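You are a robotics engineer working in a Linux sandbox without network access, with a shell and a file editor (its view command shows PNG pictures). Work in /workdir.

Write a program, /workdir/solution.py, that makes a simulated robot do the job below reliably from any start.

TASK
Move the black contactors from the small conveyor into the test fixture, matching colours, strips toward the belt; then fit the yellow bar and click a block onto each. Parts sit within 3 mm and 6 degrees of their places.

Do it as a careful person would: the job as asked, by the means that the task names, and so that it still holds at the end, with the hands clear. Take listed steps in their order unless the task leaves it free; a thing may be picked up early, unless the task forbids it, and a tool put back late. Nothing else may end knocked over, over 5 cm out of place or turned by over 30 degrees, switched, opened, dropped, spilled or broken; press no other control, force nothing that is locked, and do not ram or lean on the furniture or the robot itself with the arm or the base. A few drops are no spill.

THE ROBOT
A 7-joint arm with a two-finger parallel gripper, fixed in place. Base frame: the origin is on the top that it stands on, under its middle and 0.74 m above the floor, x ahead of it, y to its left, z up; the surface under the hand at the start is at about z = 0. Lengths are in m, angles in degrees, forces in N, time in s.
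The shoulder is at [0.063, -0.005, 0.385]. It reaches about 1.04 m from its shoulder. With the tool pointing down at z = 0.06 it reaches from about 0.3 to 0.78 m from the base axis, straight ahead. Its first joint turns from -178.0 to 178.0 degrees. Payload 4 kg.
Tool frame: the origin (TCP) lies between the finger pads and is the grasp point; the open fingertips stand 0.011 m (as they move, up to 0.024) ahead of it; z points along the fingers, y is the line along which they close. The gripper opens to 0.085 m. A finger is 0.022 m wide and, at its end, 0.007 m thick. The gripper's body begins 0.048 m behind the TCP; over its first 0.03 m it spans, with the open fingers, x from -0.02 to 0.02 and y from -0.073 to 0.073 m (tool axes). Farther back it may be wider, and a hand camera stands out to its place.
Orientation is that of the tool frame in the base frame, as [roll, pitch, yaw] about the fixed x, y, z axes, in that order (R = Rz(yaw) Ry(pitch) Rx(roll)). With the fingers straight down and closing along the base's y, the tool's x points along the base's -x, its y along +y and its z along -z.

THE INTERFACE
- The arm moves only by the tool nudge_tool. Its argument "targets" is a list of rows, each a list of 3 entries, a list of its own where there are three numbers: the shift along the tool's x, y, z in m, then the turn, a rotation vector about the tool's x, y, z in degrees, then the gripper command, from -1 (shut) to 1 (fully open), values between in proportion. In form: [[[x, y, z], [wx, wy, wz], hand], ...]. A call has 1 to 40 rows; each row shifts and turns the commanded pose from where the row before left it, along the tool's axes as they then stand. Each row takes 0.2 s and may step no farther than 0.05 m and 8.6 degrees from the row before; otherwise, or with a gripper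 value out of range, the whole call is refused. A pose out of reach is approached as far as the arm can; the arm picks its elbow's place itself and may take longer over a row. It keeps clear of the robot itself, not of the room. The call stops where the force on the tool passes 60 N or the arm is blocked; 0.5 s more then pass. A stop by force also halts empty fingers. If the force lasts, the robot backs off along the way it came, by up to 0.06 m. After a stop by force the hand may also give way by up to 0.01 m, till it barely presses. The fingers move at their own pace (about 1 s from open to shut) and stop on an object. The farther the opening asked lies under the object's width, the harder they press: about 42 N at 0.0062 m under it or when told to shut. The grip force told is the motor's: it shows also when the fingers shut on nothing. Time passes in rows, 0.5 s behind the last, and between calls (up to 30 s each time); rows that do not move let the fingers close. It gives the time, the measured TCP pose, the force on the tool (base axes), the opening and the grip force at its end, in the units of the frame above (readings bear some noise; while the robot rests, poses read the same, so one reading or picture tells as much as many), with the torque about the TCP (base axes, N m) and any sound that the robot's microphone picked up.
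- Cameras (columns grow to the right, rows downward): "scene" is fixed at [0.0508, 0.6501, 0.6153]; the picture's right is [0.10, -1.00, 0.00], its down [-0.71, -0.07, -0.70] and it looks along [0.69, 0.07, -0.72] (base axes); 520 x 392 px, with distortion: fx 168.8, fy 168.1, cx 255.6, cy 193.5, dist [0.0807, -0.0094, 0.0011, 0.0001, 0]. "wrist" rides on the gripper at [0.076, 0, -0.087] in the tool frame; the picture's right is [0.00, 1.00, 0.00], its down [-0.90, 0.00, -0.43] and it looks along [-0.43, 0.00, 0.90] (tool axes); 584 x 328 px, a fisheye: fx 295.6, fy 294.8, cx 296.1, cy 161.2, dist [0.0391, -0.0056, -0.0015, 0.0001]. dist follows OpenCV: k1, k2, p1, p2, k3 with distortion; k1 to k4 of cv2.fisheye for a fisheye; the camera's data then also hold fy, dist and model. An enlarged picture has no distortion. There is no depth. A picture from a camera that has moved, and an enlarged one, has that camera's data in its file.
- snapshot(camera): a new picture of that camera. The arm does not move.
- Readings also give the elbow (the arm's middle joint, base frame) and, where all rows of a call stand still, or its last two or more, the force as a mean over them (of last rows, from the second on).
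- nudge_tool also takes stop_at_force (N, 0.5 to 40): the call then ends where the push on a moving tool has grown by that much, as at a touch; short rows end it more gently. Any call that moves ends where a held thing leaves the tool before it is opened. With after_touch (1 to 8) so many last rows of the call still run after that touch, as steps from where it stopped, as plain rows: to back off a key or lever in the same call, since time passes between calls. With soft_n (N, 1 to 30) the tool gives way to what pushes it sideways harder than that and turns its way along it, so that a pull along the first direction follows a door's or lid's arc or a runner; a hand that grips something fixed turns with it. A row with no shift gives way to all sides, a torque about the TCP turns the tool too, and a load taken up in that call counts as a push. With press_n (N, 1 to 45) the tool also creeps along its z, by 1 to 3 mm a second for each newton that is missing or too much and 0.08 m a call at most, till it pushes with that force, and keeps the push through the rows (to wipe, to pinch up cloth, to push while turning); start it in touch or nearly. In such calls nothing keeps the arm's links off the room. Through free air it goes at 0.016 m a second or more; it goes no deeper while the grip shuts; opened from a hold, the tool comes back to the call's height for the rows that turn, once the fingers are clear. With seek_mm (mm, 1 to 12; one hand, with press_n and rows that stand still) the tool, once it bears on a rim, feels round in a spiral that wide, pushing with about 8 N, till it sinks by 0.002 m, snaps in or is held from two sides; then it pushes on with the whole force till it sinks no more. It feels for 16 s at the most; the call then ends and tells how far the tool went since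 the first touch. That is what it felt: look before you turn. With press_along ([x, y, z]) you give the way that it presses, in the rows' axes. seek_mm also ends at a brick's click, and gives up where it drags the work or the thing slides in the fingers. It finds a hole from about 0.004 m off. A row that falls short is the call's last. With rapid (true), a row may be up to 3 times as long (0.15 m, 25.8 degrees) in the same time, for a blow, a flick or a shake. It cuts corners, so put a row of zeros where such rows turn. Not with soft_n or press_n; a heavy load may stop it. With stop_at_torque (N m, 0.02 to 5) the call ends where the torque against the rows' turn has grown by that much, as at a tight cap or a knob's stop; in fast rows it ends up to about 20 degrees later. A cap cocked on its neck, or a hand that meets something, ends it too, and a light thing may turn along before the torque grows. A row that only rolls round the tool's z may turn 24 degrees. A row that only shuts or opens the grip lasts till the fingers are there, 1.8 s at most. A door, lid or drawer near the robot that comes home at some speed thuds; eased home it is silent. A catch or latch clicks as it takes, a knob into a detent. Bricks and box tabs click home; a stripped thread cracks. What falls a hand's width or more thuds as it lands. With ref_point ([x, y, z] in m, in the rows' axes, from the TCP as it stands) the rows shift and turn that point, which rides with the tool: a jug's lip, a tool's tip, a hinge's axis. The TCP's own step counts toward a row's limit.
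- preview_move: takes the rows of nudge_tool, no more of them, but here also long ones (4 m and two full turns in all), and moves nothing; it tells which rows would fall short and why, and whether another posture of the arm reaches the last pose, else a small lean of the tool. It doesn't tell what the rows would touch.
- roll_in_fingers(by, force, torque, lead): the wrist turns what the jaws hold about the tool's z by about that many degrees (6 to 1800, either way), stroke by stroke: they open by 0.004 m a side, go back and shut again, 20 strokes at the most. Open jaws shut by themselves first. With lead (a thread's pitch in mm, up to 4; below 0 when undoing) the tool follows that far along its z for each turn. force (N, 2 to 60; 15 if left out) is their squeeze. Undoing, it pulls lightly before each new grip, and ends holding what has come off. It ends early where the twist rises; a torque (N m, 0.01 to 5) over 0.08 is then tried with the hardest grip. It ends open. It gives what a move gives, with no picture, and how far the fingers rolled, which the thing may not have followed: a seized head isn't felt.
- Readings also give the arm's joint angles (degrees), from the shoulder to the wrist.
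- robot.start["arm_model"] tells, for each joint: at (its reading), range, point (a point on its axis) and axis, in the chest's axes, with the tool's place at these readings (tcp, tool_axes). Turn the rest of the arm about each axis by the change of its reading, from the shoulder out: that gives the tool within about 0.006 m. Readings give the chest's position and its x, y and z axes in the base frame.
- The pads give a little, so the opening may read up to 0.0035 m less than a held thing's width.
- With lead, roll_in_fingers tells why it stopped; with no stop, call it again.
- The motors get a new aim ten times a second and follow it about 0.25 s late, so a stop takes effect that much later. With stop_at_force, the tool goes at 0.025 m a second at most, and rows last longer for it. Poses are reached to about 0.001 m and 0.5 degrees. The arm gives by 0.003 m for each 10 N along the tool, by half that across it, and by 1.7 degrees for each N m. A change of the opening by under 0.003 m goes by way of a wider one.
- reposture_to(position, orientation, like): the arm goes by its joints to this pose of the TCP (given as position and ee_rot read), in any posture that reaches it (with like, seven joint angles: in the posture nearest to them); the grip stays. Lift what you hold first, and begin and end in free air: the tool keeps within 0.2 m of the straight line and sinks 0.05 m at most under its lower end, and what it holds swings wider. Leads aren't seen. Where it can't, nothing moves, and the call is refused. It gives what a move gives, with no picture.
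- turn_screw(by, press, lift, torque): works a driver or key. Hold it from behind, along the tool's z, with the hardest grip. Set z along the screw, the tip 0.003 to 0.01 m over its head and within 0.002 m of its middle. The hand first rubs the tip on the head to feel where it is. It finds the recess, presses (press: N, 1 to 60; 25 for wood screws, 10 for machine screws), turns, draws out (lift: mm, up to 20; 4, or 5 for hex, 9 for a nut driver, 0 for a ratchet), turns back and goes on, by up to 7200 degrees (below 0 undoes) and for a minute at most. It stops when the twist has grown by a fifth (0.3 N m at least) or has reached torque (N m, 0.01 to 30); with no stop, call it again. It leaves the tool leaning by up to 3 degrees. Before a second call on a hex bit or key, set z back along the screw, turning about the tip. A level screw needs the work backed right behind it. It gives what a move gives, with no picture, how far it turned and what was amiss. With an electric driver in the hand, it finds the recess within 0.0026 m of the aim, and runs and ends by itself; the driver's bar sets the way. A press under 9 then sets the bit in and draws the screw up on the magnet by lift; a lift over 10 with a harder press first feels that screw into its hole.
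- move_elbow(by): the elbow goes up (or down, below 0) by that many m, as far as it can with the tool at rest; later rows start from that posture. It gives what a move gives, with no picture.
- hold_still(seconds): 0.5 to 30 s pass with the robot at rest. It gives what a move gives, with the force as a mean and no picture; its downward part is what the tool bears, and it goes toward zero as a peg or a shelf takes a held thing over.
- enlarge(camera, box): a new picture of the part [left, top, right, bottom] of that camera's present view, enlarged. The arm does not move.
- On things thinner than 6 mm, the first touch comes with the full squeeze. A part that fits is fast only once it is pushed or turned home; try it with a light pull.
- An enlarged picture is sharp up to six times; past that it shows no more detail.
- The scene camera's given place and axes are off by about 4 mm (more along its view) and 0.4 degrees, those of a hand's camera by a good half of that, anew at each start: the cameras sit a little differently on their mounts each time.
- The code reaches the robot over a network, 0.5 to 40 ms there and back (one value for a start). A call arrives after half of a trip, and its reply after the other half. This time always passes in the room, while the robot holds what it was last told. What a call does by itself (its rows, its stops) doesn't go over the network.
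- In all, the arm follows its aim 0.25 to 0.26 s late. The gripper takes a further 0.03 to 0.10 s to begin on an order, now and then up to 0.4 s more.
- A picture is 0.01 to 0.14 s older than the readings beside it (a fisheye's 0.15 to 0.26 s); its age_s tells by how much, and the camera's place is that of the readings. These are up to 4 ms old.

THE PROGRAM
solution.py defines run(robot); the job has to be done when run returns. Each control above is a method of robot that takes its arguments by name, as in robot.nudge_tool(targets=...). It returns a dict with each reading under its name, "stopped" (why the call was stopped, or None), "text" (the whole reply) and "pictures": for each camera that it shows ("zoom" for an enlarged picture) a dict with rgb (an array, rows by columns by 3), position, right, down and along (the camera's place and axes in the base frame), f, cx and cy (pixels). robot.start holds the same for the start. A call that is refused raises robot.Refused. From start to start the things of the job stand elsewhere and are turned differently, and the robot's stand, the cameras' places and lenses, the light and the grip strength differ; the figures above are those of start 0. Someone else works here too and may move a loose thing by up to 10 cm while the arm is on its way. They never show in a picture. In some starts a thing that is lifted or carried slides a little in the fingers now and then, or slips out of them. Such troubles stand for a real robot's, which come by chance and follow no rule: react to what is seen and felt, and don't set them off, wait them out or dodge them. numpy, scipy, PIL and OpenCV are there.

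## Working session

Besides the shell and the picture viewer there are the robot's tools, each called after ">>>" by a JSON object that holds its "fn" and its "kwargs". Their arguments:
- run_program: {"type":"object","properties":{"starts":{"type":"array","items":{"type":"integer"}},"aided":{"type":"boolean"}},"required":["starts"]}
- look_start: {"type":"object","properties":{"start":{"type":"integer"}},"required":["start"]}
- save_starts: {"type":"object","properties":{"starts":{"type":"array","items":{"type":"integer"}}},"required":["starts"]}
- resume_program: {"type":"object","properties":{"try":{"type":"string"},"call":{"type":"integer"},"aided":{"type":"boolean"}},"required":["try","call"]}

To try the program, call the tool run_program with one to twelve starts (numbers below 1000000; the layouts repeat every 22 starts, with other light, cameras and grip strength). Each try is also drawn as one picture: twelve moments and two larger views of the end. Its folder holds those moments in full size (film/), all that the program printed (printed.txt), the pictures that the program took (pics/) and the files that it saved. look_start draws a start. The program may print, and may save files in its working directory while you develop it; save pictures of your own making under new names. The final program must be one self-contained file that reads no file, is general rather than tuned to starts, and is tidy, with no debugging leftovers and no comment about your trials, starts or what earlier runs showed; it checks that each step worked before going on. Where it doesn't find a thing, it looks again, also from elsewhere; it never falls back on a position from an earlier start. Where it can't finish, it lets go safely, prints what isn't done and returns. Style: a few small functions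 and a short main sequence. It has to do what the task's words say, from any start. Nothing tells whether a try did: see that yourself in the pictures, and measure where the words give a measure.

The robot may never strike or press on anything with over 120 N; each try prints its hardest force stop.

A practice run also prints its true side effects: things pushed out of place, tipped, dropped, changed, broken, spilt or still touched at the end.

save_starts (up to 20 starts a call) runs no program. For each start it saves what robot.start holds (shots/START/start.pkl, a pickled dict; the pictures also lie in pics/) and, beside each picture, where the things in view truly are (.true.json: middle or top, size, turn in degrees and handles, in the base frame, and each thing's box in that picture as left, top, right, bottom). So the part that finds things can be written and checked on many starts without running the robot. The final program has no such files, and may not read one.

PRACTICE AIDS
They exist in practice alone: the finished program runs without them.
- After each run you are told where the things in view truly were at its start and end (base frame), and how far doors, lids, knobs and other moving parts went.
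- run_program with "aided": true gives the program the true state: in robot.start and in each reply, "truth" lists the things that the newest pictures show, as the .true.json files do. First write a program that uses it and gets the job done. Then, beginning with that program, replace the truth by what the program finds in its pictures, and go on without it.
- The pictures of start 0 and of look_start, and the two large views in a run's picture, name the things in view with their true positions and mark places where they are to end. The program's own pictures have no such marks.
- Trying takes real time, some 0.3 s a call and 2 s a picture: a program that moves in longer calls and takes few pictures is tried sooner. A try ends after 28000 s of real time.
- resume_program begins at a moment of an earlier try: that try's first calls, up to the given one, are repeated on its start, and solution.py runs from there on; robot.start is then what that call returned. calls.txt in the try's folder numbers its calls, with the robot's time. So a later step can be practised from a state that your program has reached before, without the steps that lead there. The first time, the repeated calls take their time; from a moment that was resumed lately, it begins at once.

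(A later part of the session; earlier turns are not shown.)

```bash
cd /workdir; sed -n 830,1260p solution.py
```

```text
def refine(cell, part, span=12):
    """Measures a part that is about where it was thought, turned within the span. Tells whether it is there."""
    view, others, place = look_closely(cell, part), cell.others(part), part.pose[:3, 3]
    attitudes = [heading @ shift(*-place[:2]) @ part.pose for heading in headings(max(2, span / 36), span)]
    poses = search(part.shape, view, place, max(12, part.shape.radius / 4), attitudes, 0.8, 2, seen_with=[view.hand, *others])
    poses += [part.pose, *(pose @ turn(z=part.kind.lookalike) for pose in poses)]
    quality, pose = best_fit(part.shape, poses, [view], others)
    if quality < part.kind.good * (0.85 if part in cell.parts and part.moved(pose) < 2 else 1):
        return False
    part.pose = pose
    return True


def detect(cell, kinds, view, centre, radius, attitudes):
    """Yields the unknown parts of those kinds that the picture shows round a centre, the best match first."""
    backdrop = cell.fixed if centre[2] > BELT / 2 else ()
    matches = [Part(kind, pose) for kind in kinds
               for pose in search(kind.shape, view, centre, radius, attitudes, 1.2, 4, backdrop, cell.others())]
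    qualities = {match: fit(match, [view], cell.others()) for match in matches}
    for match in sorted(matches, key=qualities.get, reverse=True):
        whole = view.contains(apply(match.pose, match.shape.corners.clip(-30, 30))).all()
        if qualities[match] > 0.27 and whole and gap(match, cell.others()) > -8:
            if refine(cell, match, 180 if match.kind is BLOCK else 12) and gap(match, cell.others()) > -4:
                yield match


def find_parts(cell, kinds, count, places, radius, attitudes):
    """Looks at one place after the other, and then from other sides, until that many parts of those kinds are known."""
    for facing, place in itertools.product((-90, -200, 0), places):
        missing = count - sum(isinstance(thing, Part) and thing.kind in kinds for thing in cell.others())
        if missing <= 0:
            return
        centre, reach = apply(cell.fixture, place), (-radius - 30, radius + 30)
        view = cell.view_station(*place, 2.2 * radius, facing, centre + grid(reach, reach, [0]))
        for part in itertools.islice(detect(cell, kinds, view, centre, radius, attitudes), missing):
            cell.parts.append(part)


def survey(cell):
    """Finds the contactors on the belt, and the bar and the blocks on the bench, as far as they are not known."""
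    yaw = bearing(cell.fixture[:, 0])
    on_belt = [shift(z=BELT) @ heading for side in (0, 180) for heading in headings(6, 36, yaw + side)]
    find_parts(cell, (RED, BLUE), len(POCKETS), grid([130], (-150, 0, 150), [BELT]), 80, on_belt)
    find_parts(cell, (BAR,), 1, [(-140, 0, 0)], 120, headings(1.5, 180))
    find_parts(cell, (BLOCK,), len(POCKETS), grid((-150, -10, 130), (-220, -340), [0]), 85, headings(10, 180))


# ---------------------------------------------------------------- strays

WORK_AREA = (-370, -490, 0), (200, 310, 0)  # the corners, in the fixture's frame, of where a lost part is looked for
# A search from afar and a close one: its reach, the camera's distance, and how many matches are tried at one spot.
FAR, CLOSE = ((90, 90, 52), 230, 3), ((20, 20, 20), 90, 7)


def look_round(cell, centre, distance):
    """Enlarged pictures of a place from three sides, as far as the hand gets there."""
    views, reach = [], (-0.6 * distance, 0.6 * distance)
    for facing in (-90, -210, 30):
        try:
            views.append(cell.view(centre, distance, bearing(cell.fixture[:, 0]) + facing, centre + grid(reach, reach, [0])))
        except Trouble:
            continue
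    return views


def sightings(cell, kind, centre, reach, distance, tries, guesses=()):
    """Looks for a part of that kind, lying in any way within a reach of a centre. Gives the likeliest ones,
    each with how well it matches, the best first."""
    views, others, sketch = look_round(cell, centre, distance), cell.others(), kind.shape.sketch
    if not views:
        return []
    tips = [turn(*tip) for tip in 22 * np.r_[np.zeros((1, 2)), np.eye(2), -np.eye(2)]]
    attitudes = [heading @ tip @ face for face in (turn(), *kind.faces) for tip in tips for heading in headings(20)]
    parts, points = list(guesses), sketch.edges[0]
    for pose in search_space(sketch, views, centre, np.array(reach), attitudes, others):
        near = [part for part in parts if norm(part.middle[:2] - apply(pose, sketch.middle)[:2]) < 45]
        novel = all(apart(pose, part.pose @ turn(z=spin), points) > 0.45 * sketch.radius for part in near for spin in kind.turns)
        if len(parts) < 12 and len(near) < tries and novel and clearance(apply(pose, points), others).min() > -8:
            parts.append(Part(kind, pose))
    matches = sorted(((climb(part, views, others), part) for part in parts), key=lambda match: -match[0])
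    return [(quality, part) for quality, part in matches if gap(part, others) > -5]


def hints(cell, lost):
    """Yields what looks like a lost part from afar: round the place where it was lost, then ever farther off,
    and the faint hints last."""
    start, faint = np.clip(apply(inv(cell.fixture), lost.middle), *WORK_AREA), []
    for step in sorted(grid(*[range(-450, 451, 150)] * 2, [0]), key=norm):
        if np.array_equal(start + step, np.clip(start + step, *WORK_AREA)):
            for likeness, guess in sightings(cell, lost.kind, apply(cell.fixture, start + step + [0, 0, 58]), *FAR)[:3]:
                if likeness > lost.kind.good * (0.5 + norm(step) / 1000):
                    yield guess
                else:
                    faint.append((likeness, guess))
    yield from (guess for _, guess in sorted(faint, key=lambda hint: -hint[0])[:12])


def find_stray(cell, lost):
    """Looks closely at each hint of a lost part, until it is sure of one. Gives the part, or None."""
    best, found, tried = lost.kind.good, None, []
    for hint in hints(cell, lost):
        if all(norm(hint.middle - middle) > 12 for middle in tried):
            tried.append(hint.middle)
            for quality, part in sightings(cell, lost.kind, hint.middle, *CLOSE, [hint])[:1]:
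                if quality > best:
                    best, found = quality, part
            if best > lost.kind.good + 0.05:
                break
    return found


def take_stock(cell):
    """Looks at each part whose place is in doubt, and searches for those that are no longer there."""
    for part in [part for part in cell.parts if part.in_doubt]:
        cell.view(part.middle, 120, bearing(cell.fixture[:, 0]) - 180)
        part.in_doubt = False
        if not refine(cell, part):
            cell.lose(part)
    while cell.lost:
        part = find_stray(cell, cell.lost.pop(0))
        cell.parts[:0] = [part] if part else []


# ---------------------------------------------------------------- handling

SQUEEZE = 9  # how much narrower than a part the fingers are told to close
RELEASE = 6  # how much wider than a part the fingers open to let it go
# Ways to fit the hand into a tight spot: their cost, the fingers' play round the part, a sideways and an upward shift.
SQUEEZES = ((0, 12, 0, 0), (15, 6, 0, 0), (25, 6, 0, 3), (30, 6, 6, 0), (30, 6, -6, 0), (50, 6, 11, 2), (50, 6, -11, 2))
PARKING = grid(range(-260, 161, 60), range(-380, 161, 60), [0])  # where, in the fixture's frame, a part may be stood


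@dataclass
class Plan:
    cost: float
    width: float = 0
    opening: float = 0
    grasp: np.ndarray = None  # the tool's pose in the part's frame
    goal: np.ndarray = None  # the pose that the part is taken to


def grasps(kind):
    """The ways to grip a part, each with the tool's pose in its frame."""
    for grip, side, lean in itertools.product(kind.grips, (0, 180), range(-180, 180, 5)):
        yield grip, (shift(z=grip.pivot) @ turn(z=grip.closing + side) @ turn(y=lean) @ DOWN
                     @ shift(z=grip.depth - fingertip(grip.width)))


def effort(pose, near):
    """How awkward it is for the arm to work at a pose and to get there from one near it."""
    lean = tilt(pose @ DOWN)
    return lean + strain(pose) + strain(near) if lean < 51 else np.inf


def crowding(room):
    return 8 * max(0, 7 - room) if room > 1 else np.inf


def plan(cell, part, goals):
    """The easiest way to take a part to one of the poses."""
    options = []
    for index, (grip, grasp) in enumerate(grasps(part.kind)):
        cost = grip.cost + effort(part.pose @ grasp, part.pose @ grasp @ shift(z=-BACK))
        for goal, spin in itertools.product(goals, part.kind.turns if cost < np.inf else ()):
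            goal = goal @ turn(z=spin)
            total = cost + effort(goal @ grasp, shift(z=BACK) @ goal @ grasp)
            options.append((total, index, grip.width, grasp, goal))
    best, at_part = Plan(np.inf), {}
    for cost, index, width, plain, goal in sorted(options, key=lambda option: option[0]):
        for extra, play, aside, up in SQUEEZES:
            if cost + extra >= best.cost:
                break
            grasp = plain @ shift(aside, 0, -up)
            if (index, extra, aside) not in at_part:
                at_part[index, extra, aside] = crowding(room_to_pick(cell, part, grasp, width, width + play))
            total = cost + extra + at_part[index, extra, aside]
            if total < best.cost:
                total += crowding(cell.room(hand(width + RELEASE).skin, [goal @ grasp], part))
            if total < best.cost:
                best = Plan(total, width, width + play, grasp, goal)
    return best


def room_to_pick(cell, part, grasp, width, opening):
    """The clearance that the hand has while it takes a part out along its fingers."""
    pose = part.pose @ grasp
    room = cell.room(hand(opening).skin, [pose @ shift(z=fingertip(width) - fingertip(opening))], part)
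    if room > 0:
        way_out = [pose @ shift(z=-back) for back in (15, 35, BACK)]
        room = min(room, cell.room(hand(opening).skin, way_out, part),
                   cell.room(apply(inv(grasp), part.shape.skin), way_out, part) + 7)
    return room


def parking(cell, part, angle):
    """Poses, at free places in easy reach on the bench, in which a part is tipped by that angle from upright."""
    attitudes = [heading @ shift(z=-apply(face, part.shape.corners)[:, 2].min()) @ face
                 for face in (turn(), *part.kind.faces) if round(tilt(face)) == angle for heading in headings(90)]
    places = sorted((cell.fixture @ shift(*place) for place in PARKING), key=lambda place: abs(norm(place[:2, 3]) - 520))
    poses = (place @ attitude for place in places for attitude in attitudes)
    free = (pose for pose in poses if gap(Thing(part.shape, pose), cell.others()) > 40)
    return list(itertools.islice(free, 3 * len(attitudes)))


def detour(cell, part, goals):
    """The first move on a way to one of the goals that leads over the bench, where the part is righted
    by a quarter turn at a time."""
    for angle in (0, 90, 180):
        goals = [pose for pose in parking(cell, part, angle) if plan(cell, Part(part.kind, pose), goals).cost < np.inf]
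        way = plan(cell, part, goals)
        if way.cost < np.inf:
            break
    return way


def pick(cell, part, way):
    """Makes sure that a part is where it was thought, grips it and takes it up."""
    arm, before = cell.arm, part.pose
    arm.opening = way.opening
    cell.travel(part.pose @ way.grasp @ shift(z=-BACK))
    if not refine(cell, part):
        cell.lose(part)
        raise Trouble(f"a {part.kind.name} is not where it was")
    if apart(before, part.pose, part.shape.corners.clip(-30, 30)) > 5:
        raise Trouble(f"a {part.kind.name} has shifted")
    goal = part.pose @ way.grasp
    arm.move(goal @ shift(z=-40), rest=2)
    free = arm.slide((goal - arm.pose)[:3, 3], pace=5, rest=2, stop_at_force=8) or (inv(arm.pose) @ goal)[2, 3] < 3
    if free:
        arm.grip(way.width - SQUEEZE)
    if abs(arm.gap - way.width) > 4 or not free:
        arm.grip(way.opening)
        arm.move(goal @ shift(z=-BACK))
        raise Trouble(f"the fingers did not get hold of a {part.kind.name}")
    miss = (inv(arm.pose) @ goal)[:3, 3]
    cell.held, cell.in_hand, arm.holds, arm.heard = part, shift(miss[0], 0, miss[2]) @ inv(way.grasp), arm.gap, ""
    arm.move(arm.pose @ shift(z=-BACK), pace=12)


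def measure_in_hand(cell):
    """Measures how the held part sits between the fingers."""
    arm = cell.arm
    part, pivot = Part(cell.held.kind, arm.pose @ cell.in_hand), arm.pose @ shift(z=12)
    view, others = look_closely(cell, part), cell.others(cell.held)
    for reach, swing in ((8, 10), (20, 40)):
        steps, pitches = range(-reach, reach + 1), [turn(y=pitch) for pitch in range(-swing, swing + 1, 2)]
        poses = search_near(part, [view], others, pivot, pitches, grid(steps, [0], steps), 0.7)
        quality, pose = best_fit(part.shape, [part.pose, *poses[:5]], [view], others, GRIPPED, pivot)
        if quality > part.kind.good:
            cell.in_hand = inv(arm.pose) @ pose
            return
    raise Trouble(f"the {part.kind.name} is not seen between the fingers")


def press_in(cell, seat):
    """Lowers the held part until it bears, and feels for the way in if it stops short. Tells whether it is home."""
    arm = cell.arm

    def height():
        return (arm.pose @ cell.in_hand - seat)[2, 3]

    def home():
        return "snap" in arm.heard if cell.held.kind is BLOCK else height() < 1.5

    arm.slide((0, 0, -height() - 14), pace=2.5, rest=0, stop_at_force=14)
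    if home():
        return True
    arm.follow([], rest=3, press_n=15, seek_mm=4, press_along=(-arm.pose[2, :3]).tolist())
    return home()


def let_go(cell):
    """Opens the fingers and lifts the hand off the part."""
    arm = cell.arm
    cell.held.pose = arm.pose @ cell.in_hand
    cell.held = arm.holds = None
    arm.grip(arm.gap + RELEASE + 0.5)
    arm.move(shift(z=BACK) @ arm.pose, pace=15)


def set_down(cell, pose):
    """Stands the held part at a pose that needs no care, by lowering it until it bears."""
    part = cell.held
    cell.travel(shift(z=25) @ pose @ inv(cell.in_hand))
    cell.arm.slide((0, 0, -45), pace=2.5, rest=0, stop_at_force=6)
    let_go(cell)
    part.pose, part.in_doubt = pose, True


def insert(cell, seat):
    """Fits the held part into a seat and lets it go."""
    arm, part = cell.arm, cell.held
    cell.travel(shift(z=part.kind.hover + 10) @ seat @ inv(cell.in_hand))
    for _ in range(3):
        measure_in_hand(cell)
        arm.align(shift(z=part.kind.hover) @ seat @ inv(cell.in_hand), part.shape.radius)
        arm.slide((*(seat - arm.pose @ cell.in_hand)[:2, 3], 0), rest=0)
        if press_in(cell, seat):
            break
        arm.move(shift(z=part.kind.hover + 5) @ seat @ inv(cell.in_hand), pace=8)
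    else:
        raise Trouble(f"a {part.kind.name} does not go into its place")
    let_go(cell)
    part.pose = seat
    if part.kind is BLOCK:
        cell.settle(part)
    else:
        part.in_doubt = not refine(cell, part)


# ---------------------------------------------------------------- the job

def vacant(cell, seats):
    """The seats that no part is known to sit in."""
    return [seat for seat in seats if not any(isinstance(thing, Part) and thing.sits_in(seat) for thing in cell.others())]


def allot(cell, seats):
    """Pairs the loose parts with the vacant seats so that the whole is easiest. Yields each part with its seat
    and the plan to take it straight there."""
    parts = [part for part in cell.parts if not any(part.sits_in(seat) for seat in seats)]
    for kind in dict.fromkeys(part.kind for part in parts):
        own, free = ([thing for thing in things if thing.kind is kind] for things in (parts, vacant(cell, seats)))
        ways = [[plan(cell, part, [seat.pose] if tilt(part.pose) < 50 else []) for seat in free] for part in own]
        for row, column in zip(*linear_sum_assignment([[min(way.cost, 300) ** 2 for way in row] for row in ways])):
            yield own[row], free[column], ways[row][column]


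def advance(cell, seats):
    """Takes the next part that can be gripped to a vacant seat, or first to the bench for a better grip.
    Tells whether there was one."""
    for part, seat, way in allot(cell, seats):
        finish = insert
        if way.cost == np.inf:
            finish, way = set_down, detour(cell, part, [seat.pose])
        if way.cost < np.inf:
            pick(cell, part, way)
            finish(cell, way.goal)
            return True
    return False


def recover(cell):
    """After trouble: frees the hand, and doubts the places of the parts round it."""
    arm, part = cell.arm, cell.held
    for other in cell.parts:
        other.in_doubt |= norm((other.middle - arm.pose[:3, 3])[:2]) < 120
    if part and arm.holds:
        set_down(cell, part.pose)
    elif part:
        cell.held, part.pose = None, arm.earlier @ cell.in_hand
        cell.lose(part)


def fill(cell, seats):
    """Brings a part into each of the seats, whatever slips or is moved on the way."""
    troubled, surveys = False, 0
    for _ in range(8 + 3 * len(seats)):
        try:
            if troubled:
                recover(cell)
            troubled = False
            take_stock(cell)
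            if not vacant(cell, seats):
                return
            if not advance(cell, seats):
                if surveys == 2:
                    break
                surveys += 1
                survey(cell)
                for part in cell.parts:
                    part.in_doubt = True
        except Trouble as trouble:
            print(f"Trying again: {trouble}.")
            troubled = True
    raise Trouble("not every place could be filled")


def complete(cell, seats):
    """Fills the seats, and looks once more at all that sits in them."""
    fill(cell, seats)
    seated = [part for part in cell.parts if any(part.sits_in(seat) for seat in seats)]
    for part in seated:
        part.in_doubt = True
    fill(cell, seats)
    for part in [part for part in cell.parts if any(part.sits_in(seat) for seat in seats)]:
        cell.settle(part)


def withdraw(cell):
    """Puts back what the hand still holds, and lifts the hand clear."""
    if cell.arm.holds:
        with contextlib.suppress(Trouble):
            set_down(cell, cell.held.pose)
    cell.arm.opening, cell.arm.holds = OPEN, None
    cell.arm.slide((0, 0, max(0, 220 - cell.arm.pose[2, 3])))


def run(robot):
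    cell, steps = Cell(robot), ["loading the contactors", "fitting the bar", "clicking on the blocks"]
    try:
        find_fixture(cell)
        view = calibrate_on_fixture(cell)
        pockets = [read_pocket(view, cell.fixture @ shift(0, y, FLOOR)) for y in POCKETS]
        survey(cell)
        for seats in pockets, [Part(BAR, cell.fixture @ BAR_SEAT)], [Part(BLOCK, pocket.pose @ BLOCK_SEAT) for pocket in pockets]:
            complete(cell, seats)
            print(f"Done: {steps.pop(0)}.")
    except (Trouble, robot.Refused) as trouble:
        print(f"Not done: {', '.join(steps)} ({trouble}).")
    withdraw(cell)
```

>>> {"fn": "run_program", "kwargs": {"starts": [88,89]}}

```text
start 88: the program ran to its end; ended at 509 s after 216 calls; force stops 0; side effects: none; picture: runs/025_start88/film.png
truly, at the start (base frame, m): low volt contactor middle [0.42, 0.341, 0.091], turned -89.0 degrees; mini contactor middle [0.42, 0.423, 0.091], turned -91.0 degrees; low volt contactor middle [0.421, 0.496, 0.091], turned 96.0 degrees; mini contactor middle [0.424, 0.567, 0.091], turned -89.0 degrees; mini contactor middle [0.419, 0.705, 0.091], turned 87.0 degrees; clamping bar middle [0.147, 0.511, 0.013], turned -86.0 degrees; auxiliary block middle [0.213, 0.33, 0.012], turned -56.0 degrees; auxiliary block middle [0.219, 0.249, 0.012], turned -83.0 degrees; auxiliary block middle [0.36, 0.262, 0.012], turned 9.0 degrees; auxiliary block middle [0.303, 0.181, 0.012], turned -93.0 degrees; auxiliary block middle [0.286, 0.255, 0.012], turned -67.0 degrees
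truly, at the end (base frame, m): low volt contactor middle [0.29, 0.398, 0.041], turned -90.0 degrees; mini contactor middle [0.29, 0.678, 0.041], turned -90.0 degrees; low volt contactor middle [0.29, 0.608, 0.041], turned -90.0 degrees; mini contactor middle [0.29, 0.538, 0.041], turned -90.0 degrees; mini contactor middle [0.29, 0.469, 0.041], turned -90.0 degrees; clamping bar middle [0.268, 0.538, 0.067], turned -90.0 degrees; auxiliary block middle [0.29, 0.469, 0.079], turned -90.0 degrees; auxiliary block middle [0.29, 0.398, 0.079], turned -90.0 degrees; auxiliary block middle [0.29, 0.678, 0.079], turned 91.0 degrees; auxiliary block middle [0.29, 0.608, 0.079], turned -90.0 degrees; auxiliary block middle [0.29, 0.538, 0.079], turned -90.0 degrees; leaflet middle [0.587, 0.531, 0.243], turned -92.0 degrees
Done: loading the contactors.
Done: fitting the bar.
Done: clicking on the blocks.

start 89: the program ran to its end; ended at 480 s after 212 calls; force stops 0; side effects: none; picture: runs/025_start89/film.png
truly, at the start (base frame, m): low volt contactor middle [0.538, -0.056, 0.091], turned -134.0 degrees; mini contactor middle [0.596, 0.002, 0.091], turned -137.0 degrees; low volt contactor middle [0.663, 0.067, 0.091], turned 49.0 degrees; mini contactor middle [0.712, 0.118, 0.091], turned -134.0 degrees; mini contactor middle [0.773, 0.176, 0.091], turned 42.0 degrees; clamping bar middle [0.552, 0.292, 0.013], turned -138.0 degrees; auxiliary block middle [0.353, 0.114, 0.012], turned -136.0 degrees; auxiliary block middle [0.255, 0.134, 0.012], turned -113.0 degrees; auxiliary block middle [0.38, 0.033, 0.012], turned -41.0 degrees; auxiliary block middle [0.434, -0.035, 0.012], turned -140.0 degrees; auxiliary block middle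 [0.473, -0.153, 0.012], turned -130.0 degrees; contact carrier middle [0.2, -0.316, 0.017], turned -133.0 degrees; copper coil middle [0.14, -0.256, 0.012], turned -130.0 degrees; magnet core middle [0.087, -0.203, 0.015], turned -139.0 degrees; leaflet middle [0.784, -0.045, 0.243], turned -135.0 degrees; upper housing middle [0.14, -0.419, 0.018], turned -138.0 degrees
truly, at the end (base frame, m): low volt contactor middle [0.487, 0.077, 0.041], turned -135.0 degrees; mini contactor middle [0.536, 0.125, 0.041], turned -135.0 degrees; low volt contactor middle [0.635, 0.224, 0.041], turned -135.0 degrees; mini contactor middle [0.685, 0.274, 0.041], turned -135.0 degrees; mini contactor middle [0.585, 0.175, 0.041], turned -135.0 degrees; clamping bar middle [0.571, 0.191, 0.067], turned -135.0 degrees; auxiliary block middle [0.585, 0.175, 0.079], turned -135.0 degrees; auxiliary block middle [0.487, 0.077, 0.079], turned -135.0 degrees; auxiliary block middle [0.635, 0.224, 0.079], turned -135.0 degrees; auxiliary block middle [0.536, 0.125, 0.079], turned -135.0 degrees; auxiliary block middle [0.685, 0.274, 0.079], turned -135.0 degrees; leaflet middle [0.784, -0.045, 0.243], turned -135.0 degrees
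Done: loading the contactors.
Done: fitting the bar.
Done: clicking on the blocks.
```

View /workdir/runs/025_start89/film.png

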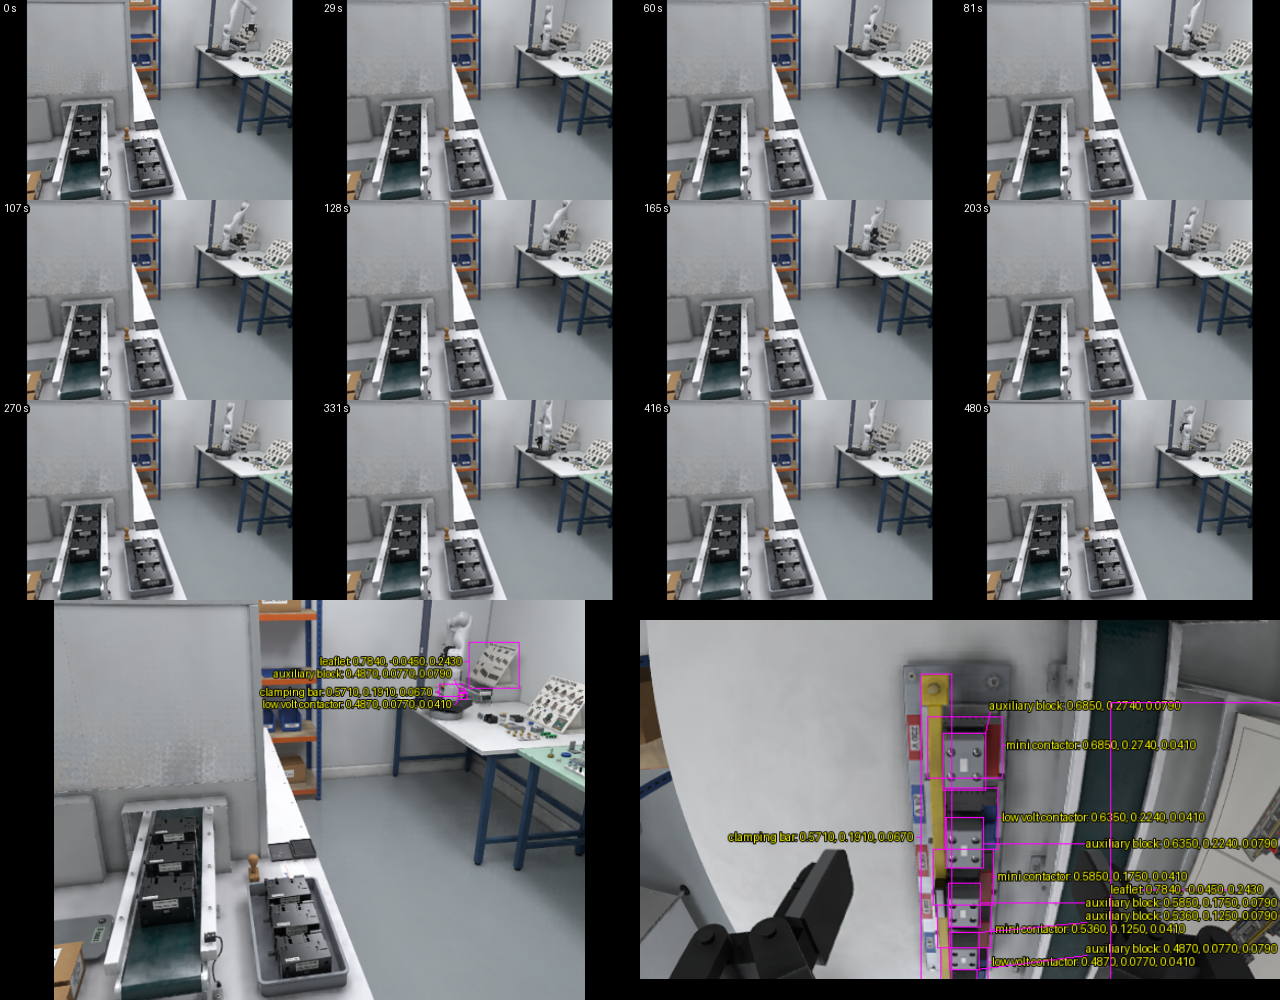

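```bash
cd /workdir; cp solution.py dev/solution_025.py; cat dev/src/z_dev.py; cat dev/build.sh
```

```text
# ---------------------------------------------------------------- development harness
import pickle as _pk, time as _tm, traceback as _tb
_TRUTH = []
_LOG = open('log.txt', 'w'); _N = [0]; _T0 = _tm.time(); _CALLS = [0]


def _fmt(v):
    if isinstance(v, np.ndarray) and v.shape == (4, 4):
        return '<%.1f %.1f %.1f | %.1f %.1f %.1f>' % (*v[:3, 3], *rotvec(v))
    return '%.2f' % v if isinstance(v, (float, np.floating)) else str(v)


def log(*values, view=None, thing=None, others=()):
    tag = ''
    if view is not None and thing is not None:
        im = (255 * (view.lens['rgb'] / 255) ** 0.65).astype(np.uint8)
        P, A, O, S, E = measure(thing, view, others, 1)
        for uv, o, s, e in zip(view.project(P), O, S, E):
            col = ((0, 255, 0) if s > 0.3 and abs(o) < 0.8 else (255, 0, 0)) if e >= 1 else (0, 200, 255)
            cv2.circle(im, tuple(np.round(uv * 16).astype(int)), 20, col, -1, cv2.LINE_AA, 4)
        _N[0] += 1; tag = ' [o%03d]' % _N[0]
        if _TRUTH:
            x = min(_TRUTH, key=lambda x: norm(np.array(x['centre']) * 1000 - thing.middle))
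            tag += ' TRUE-EST %s dyaw %.1f tilt %s/%.1f' % ((np.array(x['centre']) * 1000 - thing.middle).round(1), (x['yaw'] + 90 - bearing(thing.pose[:, 0]) + 90) % 180 - 90, x['tilt'], tilt(thing.pose))
        cv2.imwrite('o%03d.jpg' % _N[0], im[..., ::-1])
    print('c%d t%d' % (_CALLS[0], _tm.time() - _T0), *map(_fmt, values), tag, file=_LOG, flush=True)


class _Spy:
    def __init__(self, robot):
        self._r, self.start, self.Refused = robot, robot.start, robot.Refused

    def __getattr__(self, name):
        def call(**kw):
            if name == 'nudge_tool':
                kw = _inject(kw)
            r = getattr(self._r, name)(**kw); _CALLS[0] += 1
            if r.get('stopped') or r.get('heard'):
                log('    !', name, str(r.get('stopped'))[:70], r.get('heard'), r.get('position'), r.get('finger_gap'), r.get('wrist_force'))
            if name in ('snapshot', 'enlarge'):
                _TRUTH[:] = r.get('truth') or []
                _pk.dump({k: v for k, v in r.items() if k != 'text'}, open('v%03d.pkl' % _CALLS[0], 'wb'))
            j = r.get('joint angles')
            if j is not None:
                print(_CALLS[0], name, r.get('time'), r.get('position'), r.get('ee_rot'), j, r.get('finger_gap'), r.get('wrist_force'), file=_JOINTS, flush=True)
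            return r
        return call


_P_DROP = {'red contactor': 0, 'blue contactor': 0, 'bar': 0, 'block': 0}
_RNG = np.random.default_rng()
_STATE = {'cell': None, 'plan': None, 'count': 0}
_pick, _space, _init = pick, search_space, Cell.__init__


def _new_init(self, robot):
    _init(self, robot); _STATE['cell'] = self


Cell.__init__ = _new_init


def pick(cell, part, way):
    _STATE['plan'] = None
    if not _STATE.get('just') and _RNG.random() < _P_DROP[part.kind.name] and _STATE['count'] < 4:
        _STATE['plan'] = _RNG.uniform(0.0, 1.0)
    if tilt(part.pose) < 50:
        _STATE['just'] = False
    _pick(cell, part, way)


def _inject(kw):
    cell = _STATE['cell']
    if cell is None or not cell.arm.holds or _STATE['plan'] is None or len(kw) > 1:
        return kw
    rows = kw['targets']
    if abs(rows[0][0][2] + 0.01) < 0.0025 and len(rows) <= 10 and abs(rows[0][0][0]) < 1e-4 and _STATE['plan'] > 0.12:
        return kw
    k = int(_STATE['plan'] * (len(rows) - 3)) if _STATE['plan'] > 0.12 else 3
    _STATE['plan'], _STATE['just'] = None, True
    _STATE['count'] += 1
    log('INJECT', cell.held.kind.name, k, len(rows))
    wide = min(1, rows[0][2] + 2 * 14 / OPEN)
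    return {'targets': (rows[:k] + [[a, b, wide] for a, b, _ in rows[k:k + 4]])[-37:] + [[[0, 0, 0], [0, 0, 0], rows[0][2]]] * 3}


def _name(thing):
    return thing.kind.name if isinstance(thing, Part) else [k for k, v in globals().items() if v is thing.shape][0]


def search_space(shape, views, centre, reach, attitudes, clear_of):
    kind = [k.name for k in (RED, BLUE, BLOCK, BAR) if k.shape.sketch is shape][0]
    truth = {tuple(x['centre']): x for v in views for x in v.truth}
    _pk.dump(dict(kind=kind, views=[(v.lens, v.pose, v.hand.pose) for v in views], centre=centre, reach=reach, truth=list(truth.values()),
                  others=[(_name(t), t.pose) for t in clear_of], fixture=_STATE['cell'].fixture), open('s%03d.pkl' % _CALLS[0], 'wb'))
    known = [t for t in clear_of if isinstance(t, Part)]
    log('   UNKNOWN', [(x['name'][:4], apply(inv(_STATE['cell'].fixture), np.array(x['centre']) * 1000).round().tolist(), x['tilt']) for x in truth.values()
                       if x['name'][:3] in ('min', 'low', 'cla', 'aux') and 'housing' not in x['name'] and all(norm(np.array(x['centre']) * 1000 - t.middle) > 6 for t in known)],
        'window', apply(inv(_STATE['cell'].fixture), centre).round().tolist(), len(views))
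    return _space(shape, views, centre, reach, attitudes, clear_of)


_look = Arm.look


def _new_look(self, points=None):
    view = _look(self, points); view.truth = list(_TRUTH); return view


Arm.look = _new_look
_JOINTS = open('joints.txt', 'w')
_run = run


def run(robot):
    try:
        _run(_Spy(robot))
    except Exception:
        log(_tb.format_exc()); print(_tb.format_exc()[-500:])
    log('end')
#!/bin/bash
cd /workdir; python3 - <<'P'
import glob
open('solution.py','w').write('\n'.join(open(f).read() for f in sorted(glob.glob('dev/src/*.py'))))
P
python3 -m py_compile solution.py && wc -l solution.py
```

```bash
cd /workdir; sed -i "s/^_P_DROP = .*/_P_DROP = {'red contactor': 0.15, 'blue contactor': 0.15, 'bar': 0.7, 'block': 0.3}/" dev/src/z_dev.py; bash dev/build.sh
```

```text
1381 solution.py
```

>>> {"fn": "run_program", "kwargs": {"starts": [66,68,69,71,73,75], "aided": true}}

```text
start 66: the program ran to its end; ended at 1961 s after 412 calls; force stops 0; side effects: none; picture: runs/026_start66/film.png
truly, at the start (base frame, m): low volt contactor middle [0.42, 0.341, 0.091], turned -89.0 degrees; mini contactor middle [0.42, 0.423, 0.091], turned -91.0 degrees; low volt contactor middle [0.421, 0.496, 0.091], turned 96.0 degrees; mini contactor middle [0.424, 0.567, 0.091], turned -89.0 degrees; mini contactor middle [0.419, 0.705, 0.091], turned 87.0 degrees; clamping bar middle [0.147, 0.511, 0.013], turned -86.0 degrees; auxiliary block middle [0.213, 0.33, 0.012], turned -56.0 degrees; auxiliary block middle [0.219, 0.249, 0.012], turned -83.0 degrees; auxiliary block middle [0.36, 0.262, 0.012], turned 9.0 degrees; auxiliary block middle [0.303, 0.181, 0.012], turned -93.0 degrees; auxiliary block middle [0.286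, 0.255, 0.012], turned -67.0 degrees; leaflet middle [0.587, 0.531, 0.243], turned -92.0 degrees
truly, at the end (base frame, m): low volt contactor middle [0.289, 0.398, 0.041], turned -90.0 degrees; mini contactor middle [0.29, 0.678, 0.041], turned -90.0 degrees; low volt contactor middle [0.29, 0.608, 0.041], turned -90.0 degrees; mini contactor middle [0.29, 0.538, 0.041], turned -89.0 degrees; mini contactor middle [0.29, 0.468, 0.041], turned -90.0 degrees; clamping bar middle [0.207, 0.534, 0.014], turned -89.0 degrees; auxiliary block middle [0.194, 0.323, 0.012], turned -67.0 degrees; auxiliary block middle [0.219, 0.249, 0.012], turned -83.0 degrees; auxiliary block middle [0.36, 0.262, 0.012], turned 9.0 degrees; auxiliary block middle [0.303, 0.181, 0.012], turned -93.0 degrees; auxiliary block middle [0.286, 0.255, 0.012], turned -67.0 degrees; leaflet middle [0.587, 0.531, 0.243], turned -92.0 degrees
Trying again: the red contactor is not seen between the fingers.
Trying again: a part slipped out of the fingers.
Trying again: a part slipped out of the fingers.
Trying again: a part slipped out of the fingers.
Trying again: a part slipped out of the fingers.
Done: loading the contactors.
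Trying again: a part slipped out of the fingers.
Trying again: a part slipped out of the fingers.
Trying again: a bar is not where it was.
Trying again: a bar is not where it was.
Trying again: a bar has shifted.
Trying again: the fingers did not get hold of a bar.
Trying again: a bar has shifted.
Trying again: a bar has shifted.
Trying again: a bar has shifted.
Trying again: the fingers did not get hold of a bar.
Trying again: the fingers did not get hold of a bar.
Not done: fitting the bar, clicking on the blocks (not every place could be filled).

start 68: the program ran to its end; ended at 3321 s after 615 calls; force stops 1, the hardest at 60 N; side effects: none; picture: runs/026_start68/film.png
truly, at the start (base frame, m): low volt contactor middle [0.538, -0.056, 0.091], turned -134.0 degrees; mini contactor middle [0.593, -0.002, 0.091], turned -129.0 degrees; low volt contactor middle [0.649, 0.056, 0.091], turned 39.0 degrees; mini contactor middle [0.712, 0.118, 0.091], turned -134.0 degrees; mini contactor middle [0.772, 0.18, 0.091], turned 47.0 degrees; clamping bar middle [0.499, 0.236, 0.013], turned -135.0 degrees; auxiliary block middle [0.332, 0.143, 0.012], turned -122.0 degrees; auxiliary block middle [0.224, 0.038, 0.012], turned -125.0 degrees; auxiliary block middle [0.402, -0.03, 0.012], turned -76.0 degrees; auxiliary block middle [0.369, 0.03, 0.012], turned -132.0 degrees; auxiliary block middle [0.344, -0.11, 0.012], turned -133.0 degrees; leaflet middle [0.788, -0.037, 0.243], turned -134.0 degrees
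truly, at the end (base frame, m): low volt contactor middle [0.635, 0.225, 0.041], turned -135.0 degrees; mini contactor middle [0.536, 0.126, 0.041], turned -135.0 degrees; low volt contactor middle [0.488, 0.078, 0.047], turned -133.0 degrees; mini contactor middle [0.684, 0.274, 0.041], turned -135.0 degrees; mini contactor middle [0.586, 0.175, 0.041], turned -135.0 degrees; clamping bar middle [0.513, 0.234, 0.01], turned -136.0 degrees; auxiliary block middle [0.586, 0.175, 0.079], turned 45.0 degrees; auxiliary block middle [0.536, 0.126, 0.079], turned 45.0 degrees; auxiliary block middle [0.635, 0.225, 0.079], turned -135.0 degrees; auxiliary block middle [0.507, 0.098, 0.074], turned -135.0 degrees; auxiliary block middle [0.684, 0.274, 0.079], turned 45.0 degrees; leaflet middle [0.788, -0.037, 0.243], turned -134.0 degrees
Trying again: a part slipped out of the fingers.
Done: loading the contactors.
Trying again: a part slipped out of the fingers.
Done: fitting the bar.
Trying again: the arm was stopped: stopped in row 32: the arm was blocked; the commanded pose is now the measured one.
Trying again: a part slipped out of the fingers.
Done: clicking on the blocks.

start 69: the program ran to its end; ended at 994 s after 313 calls; force stops 0; side effects: none; picture: runs/026_start69/film.png
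truly, at the start (base frame, m): low volt contactor middle [0.42, 0.341, 0.091], turned -89.0 degrees; mini contactor middle [0.42, 0.423, 0.091], turned -91.0 degrees; low volt contactor middle [0.42, 0.505, 0.091], turned 91.0 degrees; mini contactor middle [0.42, 0.578, 0.091], turned -89.0 degrees; mini contactor middle [0.42, 0.669, 0.091], turned 89.0 degrees; clamping bar middle [0.153, 0.594, 0.013], turned -89.0 degrees; auxiliary block middle [0.142, 0.33, 0.012], turned -80.0 degrees; auxiliary block middle [0.167, 0.217, 0.012], turned -129.0 degrees; auxiliary block middle [0.342, 0.281, 0.012], turned -10.0 degrees; auxiliary block middle [0.413, 0.224, 0.012], turned -97.0 degrees; auxiliary block middle [0.24, 0.267, 0.012], turned -68.0 degrees
truly, at the end (base frame, m): low volt contactor middle [0.289, 0.398, 0.041], turned -90.0 degrees; mini contactor middle [0.29, 0.678, 0.041], turned -90.0 degrees; low volt contactor middle [0.289, 0.608, 0.041], turned -90.0 degrees; mini contactor middle [0.29, 0.469, 0.041], turned -90.0 degrees; mini contactor middle [0.29, 0.538, 0.041], turned -90.0 degrees; clamping bar middle [0.268, 0.538, 0.067], turned -90.0 degrees; auxiliary block middle [0.29, 0.469, 0.079], turned -90.0 degrees; auxiliary block middle [0.289, 0.398, 0.079], turned -90.0 degrees; auxiliary block middle [0.29, 0.678, 0.079], turned 90.0 degrees; auxiliary block middle [0.289, 0.608, 0.079], turned 90.0 degrees; auxiliary block middle [0.29, 0.538, 0.079], turned -90.0 degrees; leaflet middle [0.585, 0.523, 0.243], turned -90.0 degrees
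Done: loading the contactors.
Done: fitting the bar.
Trying again: a part slipped out of the fingers.
Trying again: a part slipped out of the fingers.
Trying again: a block has shifted.
Trying again: a part slipped out of the fingers.
Done: clicking on the blocks.

start 71: the program ran to its end; ended at 644 s after 247 calls; force stops 0; side effects: none; picture: runs/026_start71/film.png
truly, at the start (base frame, m): low volt contactor middle [0.421, 0.336, 0.091], turned -82.0 degrees; mini contactor middle [0.421, 0.423, 0.091], turned -88.0 degrees; low volt contactor middle [0.42, 0.505, 0.091], turned 91.0 degrees; mini contactor middle [0.416, 0.57, 0.091], turned -90.0 degrees; mini contactor middle [0.417, 0.701, 0.091], turned 93.0 degrees; clamping bar middle [0.149, 0.537, 0.013], turned -85.0 degrees; auxiliary block middle [0.185, 0.285, 0.012], turned -74.0 degrees; auxiliary block middle [0.211, 0.224, 0.012], turned -117.0 degrees; auxiliary block middle [0.291, 0.276, 0.012], turned -39.0 degrees; auxiliary block middle [0.364, 0.262, 0.012], turned -88.0 degrees; auxiliary block middle [0.446, 0.196, 0.012], turned -80.0 degrees; leaflet middle [0.584, 0.534, 0.243], turned -90.0 degrees
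truly, at the end (base frame, m): low volt contactor middle [0.29, 0.398, 0.041], turned -90.0 degrees; mini contactor middle [0.29, 0.468, 0.041], turned -90.0 degrees; low volt contactor middle [0.29, 0.608, 0.041], turned -90.0 degrees; mini contactor middle [0.29, 0.678, 0.041], turned -90.0 degrees; mini contactor middle [0.29, 0.538, 0.041], turned -90.0 degrees; clamping bar middle [0.268, 0.538, 0.067], turned -90.0 degrees; auxiliary block middle [0.29, 0.678, 0.079], turned -90.0 degrees; auxiliary block middle [0.29, 0.398, 0.079], turned 90.0 degrees; auxiliary block middle [0.29, 0.468, 0.079], turned -90.0 degrees; auxiliary block middle [0.29, 0.538, 0.079], turned 90.0 degrees; auxiliary block middle [0.29, 0.608, 0.079], turned 90.0 degrees; leaflet middle [0.584, 0.534, 0.243], turned -90.0 degrees
Done: loading the contactors.
Done: fitting the bar.
Trying again: the fingers did not get hold of a block.
Done: clicking on the blocks.

start 73: the program ran to its end; ended at 893 s after 270 calls; force stops 0; side effects: none; picture: runs/026_start73/film.png
truly, at the start (base frame, m): low volt contactor middle [0.42, 0.341, 0.091], turned -89.0 degrees; mini contactor middle [0.42, 0.407, 0.091], turned -82.0 degrees; low volt contactor middle [0.417, 0.502, 0.091], turned 90.0 degrees; mini contactor middle [0.417, 0.606, 0.091], turned -89.0 degrees; mini contactor middle [0.421, 0.685, 0.091], turned 82.0 degrees; clamping bar middle [0.169, 0.577, 0.013], turned -92.0 degrees; auxiliary block middle [0.161, 0.327, 0.012], turned -54.0 degrees; auxiliary block middle [0.101, 0.311, 0.012], turned -104.0 degrees; auxiliary block middle [0.22, 0.252, 0.012], turned -25.0 degrees; auxiliary block middle [0.225, 0.191, 0.012], turned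 -108.0 degrees; auxiliary block middle [0.387, 0.222, 0.012], turned -100.0 degrees; leaflet middle [0.587, 0.518, 0.243], turned -91.0 degrees
truly, at the end (base frame, m): low volt contactor middle [0.29, 0.398, 0.041], turned -90.0 degrees; mini contactor middle [0.29, 0.538, 0.041], turned -90.0 degrees; low volt contactor middle [0.29, 0.608, 0.041], turned -90.0 degrees; mini contactor middle [0.29, 0.678, 0.041], turned -90.0 degrees; mini contactor middle [0.29, 0.468, 0.041], turned -90.0 degrees; clamping bar middle [0.224, 0.549, 0.012], turned -86.0 degrees; auxiliary block middle [0.161, 0.327, 0.012], turned -54.0 degrees; auxiliary block middle [0.101, 0.311, 0.012], turned -104.0 degrees; auxiliary block middle [0.22, 0.252, 0.012], turned -25.0 degrees; auxiliary block middle [0.225, 0.191, 0.012], turned -108.0 degrees; auxiliary block middle [0.387, 0.222, 0.012], turned -100.0 degrees; leaflet middle [0.587, 0.518, 0.243], turned -91.0 degrees
Trying again: a part slipped out of the fingers.
Done: loading the contactors.
Trying again: a part slipped out of the fingers.
Trying again: the fingers did not get hold of a bar.
Trying again: the fingers did not get hold of a bar.
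Trying again: the fingers did not get hold of a bar.
Trying again: the fingers did not get hold of a bar.
Trying again: the fingers did not get hold of a bar.
Trying again: the fingers did not get hold of a bar.
Trying again: the fingers did not get hold of a bar.
Trying again: the fingers did not get hold of a bar.
Trying again: the fingers did not get hold of a bar.
Trying again: the fingers did not get hold of a bar.
Not done: fitting the bar, clicking on the blocks (not every place could be filled).

start 75: the program ran to its end; ended at 605 s after 237 calls; force stops 0; side effects: none; picture: runs/026_start75/film.png
truly, at the start (base frame, m): low volt contactor middle [0.423, 0.347, 0.091], turned -89.0 degrees; mini contactor middle [0.416, 0.413, 0.091], turned -91.0 degrees; low volt contactor middle [0.421, 0.522, 0.091], turned 89.0 degrees; mini contactor middle [0.42, 0.587, 0.091], turned -89.0 degrees; mini contactor middle [0.416, 0.659, 0.091], turned 92.0 degrees; clamping bar middle [0.138, 0.532, 0.013], turned -84.0 degrees; auxiliary block middle [0.157, 0.279, 0.012], turned -79.0 degrees; auxiliary block middle [0.232, 0.158, 0.012], turned -74.0 degrees; auxiliary block middle [0.241, 0.266, 0.012], turned -30.0 degrees; auxiliary block middle [0.337, 0.292, 0.012], turned -70.0 degrees; auxiliary block middle [0.355, 0.226, 0.012], turned -78.0 degrees; contact carrier middle [0.365, -0.082, 0.017], turned -88.0 degrees; upper housing middle [0.395, -0.197, 0.018], turned -93.0 degrees; copper coil middle [0.28, -0.082, 0.012], turned -85.0 degrees
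truly, at the end (base frame, m): low volt contactor middle [0.29, 0.398, 0.041], turned -90.0 degrees; mini contactor middle [0.29, 0.538, 0.041], turned -90.0 degrees; low volt contactor middle [0.29, 0.608, 0.041], turned -90.0 degrees; mini contactor middle [0.29, 0.678, 0.041], turned -90.0 degrees; mini contactor middle [0.29, 0.468, 0.041], turned -90.0 degrees; clamping bar middle [0.268, 0.538, 0.067], turned -90.0 degrees; auxiliary block middle [0.29, 0.538, 0.079], turned -90.0 degrees; auxiliary block middle [0.29, 0.468, 0.079], turned 90.0 degrees; auxiliary block middle [0.29, 0.678, 0.079], turned -90.0 degrees; auxiliary block middle [0.29, 0.398, 0.079], turned -90.0 degrees; auxiliary block middle [0.29, 0.608, 0.079], turned -90.0 degrees; leaflet middle [0.582, 0.521, 0.243], turned -91.0 degrees
Trying again: a part slipped out of the fingers.
Done: loading the contactors.
Done: fitting the bar.
Done: clicking on the blocks.
```

```bash
cd /workdir; cat dev/rec.py; python3 dev/rec.py 026_start68 | cut -c1-220 | head -120
```

```text
import sys,re
for run in sys.argv[1:]:
    print('==',run); on=False; out=[]; last=None; unk=None; skipped=0
    for l in open(f'/workdir/runs/{run}/log.txt'):
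        l=re.sub(r'\s+',' ',l).replace(' contactor','').strip(); c=l.split(' ')[0]; b=' '.join(l.split(' ')[2:])
        if 'INJECT' in l: out.append(f'{c} {b}'); continue
        if 'TROUBLE' in l: on=True; out.append(f"{c} !! {re.sub('<.*','',b[8:])}"); unk=None; continue
        if 'Traceback' in l or 'Error' in l or 'File' in l: out.append(l[:160]); continue
        if not on: continue
        if 'UNKNOWN' in l:
            u=b.split(' window')[0][8:].replace('.0','').replace("'",'').replace(', ',' '); w=b.split('window ')[1].replace('.0','').replace(', ',' ')
            if u!=unk and u!='[]': out.append(f'   true {u}'); unk=u
            out.append(f'   {c} {w}')
        elif 'sighting' in l and c!=last:
            last=c; m=re.search(r'sighting (\d+) \S+ (\S+) <.*> (\S+) \[o\d+\](?: TRUE-EST \[(.*?)\].*tilt (\S+))?',l)
            d=sum(float(v)**2 for v in (m[4] or '999').split())**.5; out[-1]+=f' {"F" if int(m[1])>150 else "N"} q{m[2]} g{float(m[3]):.0f} d{d:.0f} t{m[5]}'
        elif 'refine' in l:
            m=re.search(r'refine (\S+) (\S+) ',l)
            if float(m[2])<(0.5 if m[1]=='block' else 0.65): out.append(f'   {c} refine {m[1]} {m[2]} '+l.split('TRUE-EST')[-1][:40])
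        elif ' plan ' in l:
            v=b.split(); out.append(f'   {c} plan {v[1]} cost {float(v[2]):.0f} w{v[3]}/{v[4]} lean {float(v[5]):.0f}>{float(v[7]):.0f} to {" ".join(v[9:12])}')
        elif 'set down' in l: out.append(f'   {c} {b}')
        elif 'gripped' in l: out[-1]+=f' gap {b.split()[1]}'
        elif 'hover' in l: on=False
    k=0; res=[]
    for o in out:
        if re.match(r'   c\d+ \[',o):
            k+=1
            if k>int(__import__('os').environ.get('K',4)): skipped+=1; lastline=o; continue
        elif not o.startswith('   true'):
            if skipped: res.append(f'   (+{skipped}) {lastline.strip()}')
            k=skipped=0
        elif skipped: continue
        res.append(o)
    if skipped: res.append(f'   (+{skipped}) {lastline.strip()}')
    print('\n'.join(res))
== 026_start68
c61 INJECT blue 7 24
c62 !! a part slipped out of the fingers 
   true [(low  [112 -86 97] 11)]
   c77 [112 -122 58] 3 F q0.81 g-1 d2 t11/10.7
   c83 [111 -86 95] 3 N q0.81 g1 d1 t11/8.7
   c83 plan blue cost 9 w58/70 lean 9>0 to <-0.0 70.0 10.0 gap 58.10
c162 INJECT bar 6 13
c163 !! a part slipped out of the fingers 
   true [(clam [-22 -1 67] 0)]
   c169 [-104 -17 58] 3 F q0.78 g-3 d2 t0/10.2
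   c175 [-20 0 65] 3 N q0.77 g-3 d1 t0/1.7
   c178 plan block cost 16 w36/48 lean 0>0 to <-0.0 -0.0 67.0 gap 36.10
c210 INJECT block 36 40
c211 !! the arm was stopped: stopped in row 32: the arm was blocked; the commanded pose is now the measured one 
   c214 set down <-2.0 0.6 0.1 | 0.3 -0.1 -0.4>
   c219 plan block cost 76 w36/42 lean 25>25 to <-0.0 -70.0 67.0 gap 35.90
c258 INJECT block 21 29
c259 !! a part slipped out of the fingers 
   true [(low  [-1 -138 47] 46) (clam [-93 -10 10] 90) (auxi [-1 -110 74] 45) (auxi [-64 94 19] 148)]
   c265 [35 79 58] 3 F q0.49 g-2 d16 t148/89.8
   c271 [-51 92 10] 3 N q0.46 g2 d1 t148/151.2
   c277 [-64 95 16] 3 N q0.47 g2 d1 t148/147.3
   c283 [5 35 84] 3 N q0.39 g-2 d36 t0/97.1
   (+48) c573 [-47 -160 20] 3 N q0.26 g4 d68 t46/64.9
   c573 plan block cost 116 w36/42 lean 7>50 to <-260.0 -20.0 13.8
   c576 refine block 0.47  [-0.3 -0.8 0.7] dyaw -0.1 tilt 148/147. gap 36.00
   c582 set down <0.7 -0.3 -1.5 | -0.0 -0.4 -0.0>
   c587 plan block cost 158 w36/42 lean 45>45 to <-140.0 -20.0 0.1 gap 35.90
   c595 set down <-0.2 -0.7 -0.9 | 0.3 -0.2 0.1>
   c600 plan block cost 0 w36/48 lean 0>0 to <-0.0 140.0 67.0 gap 36.00
```

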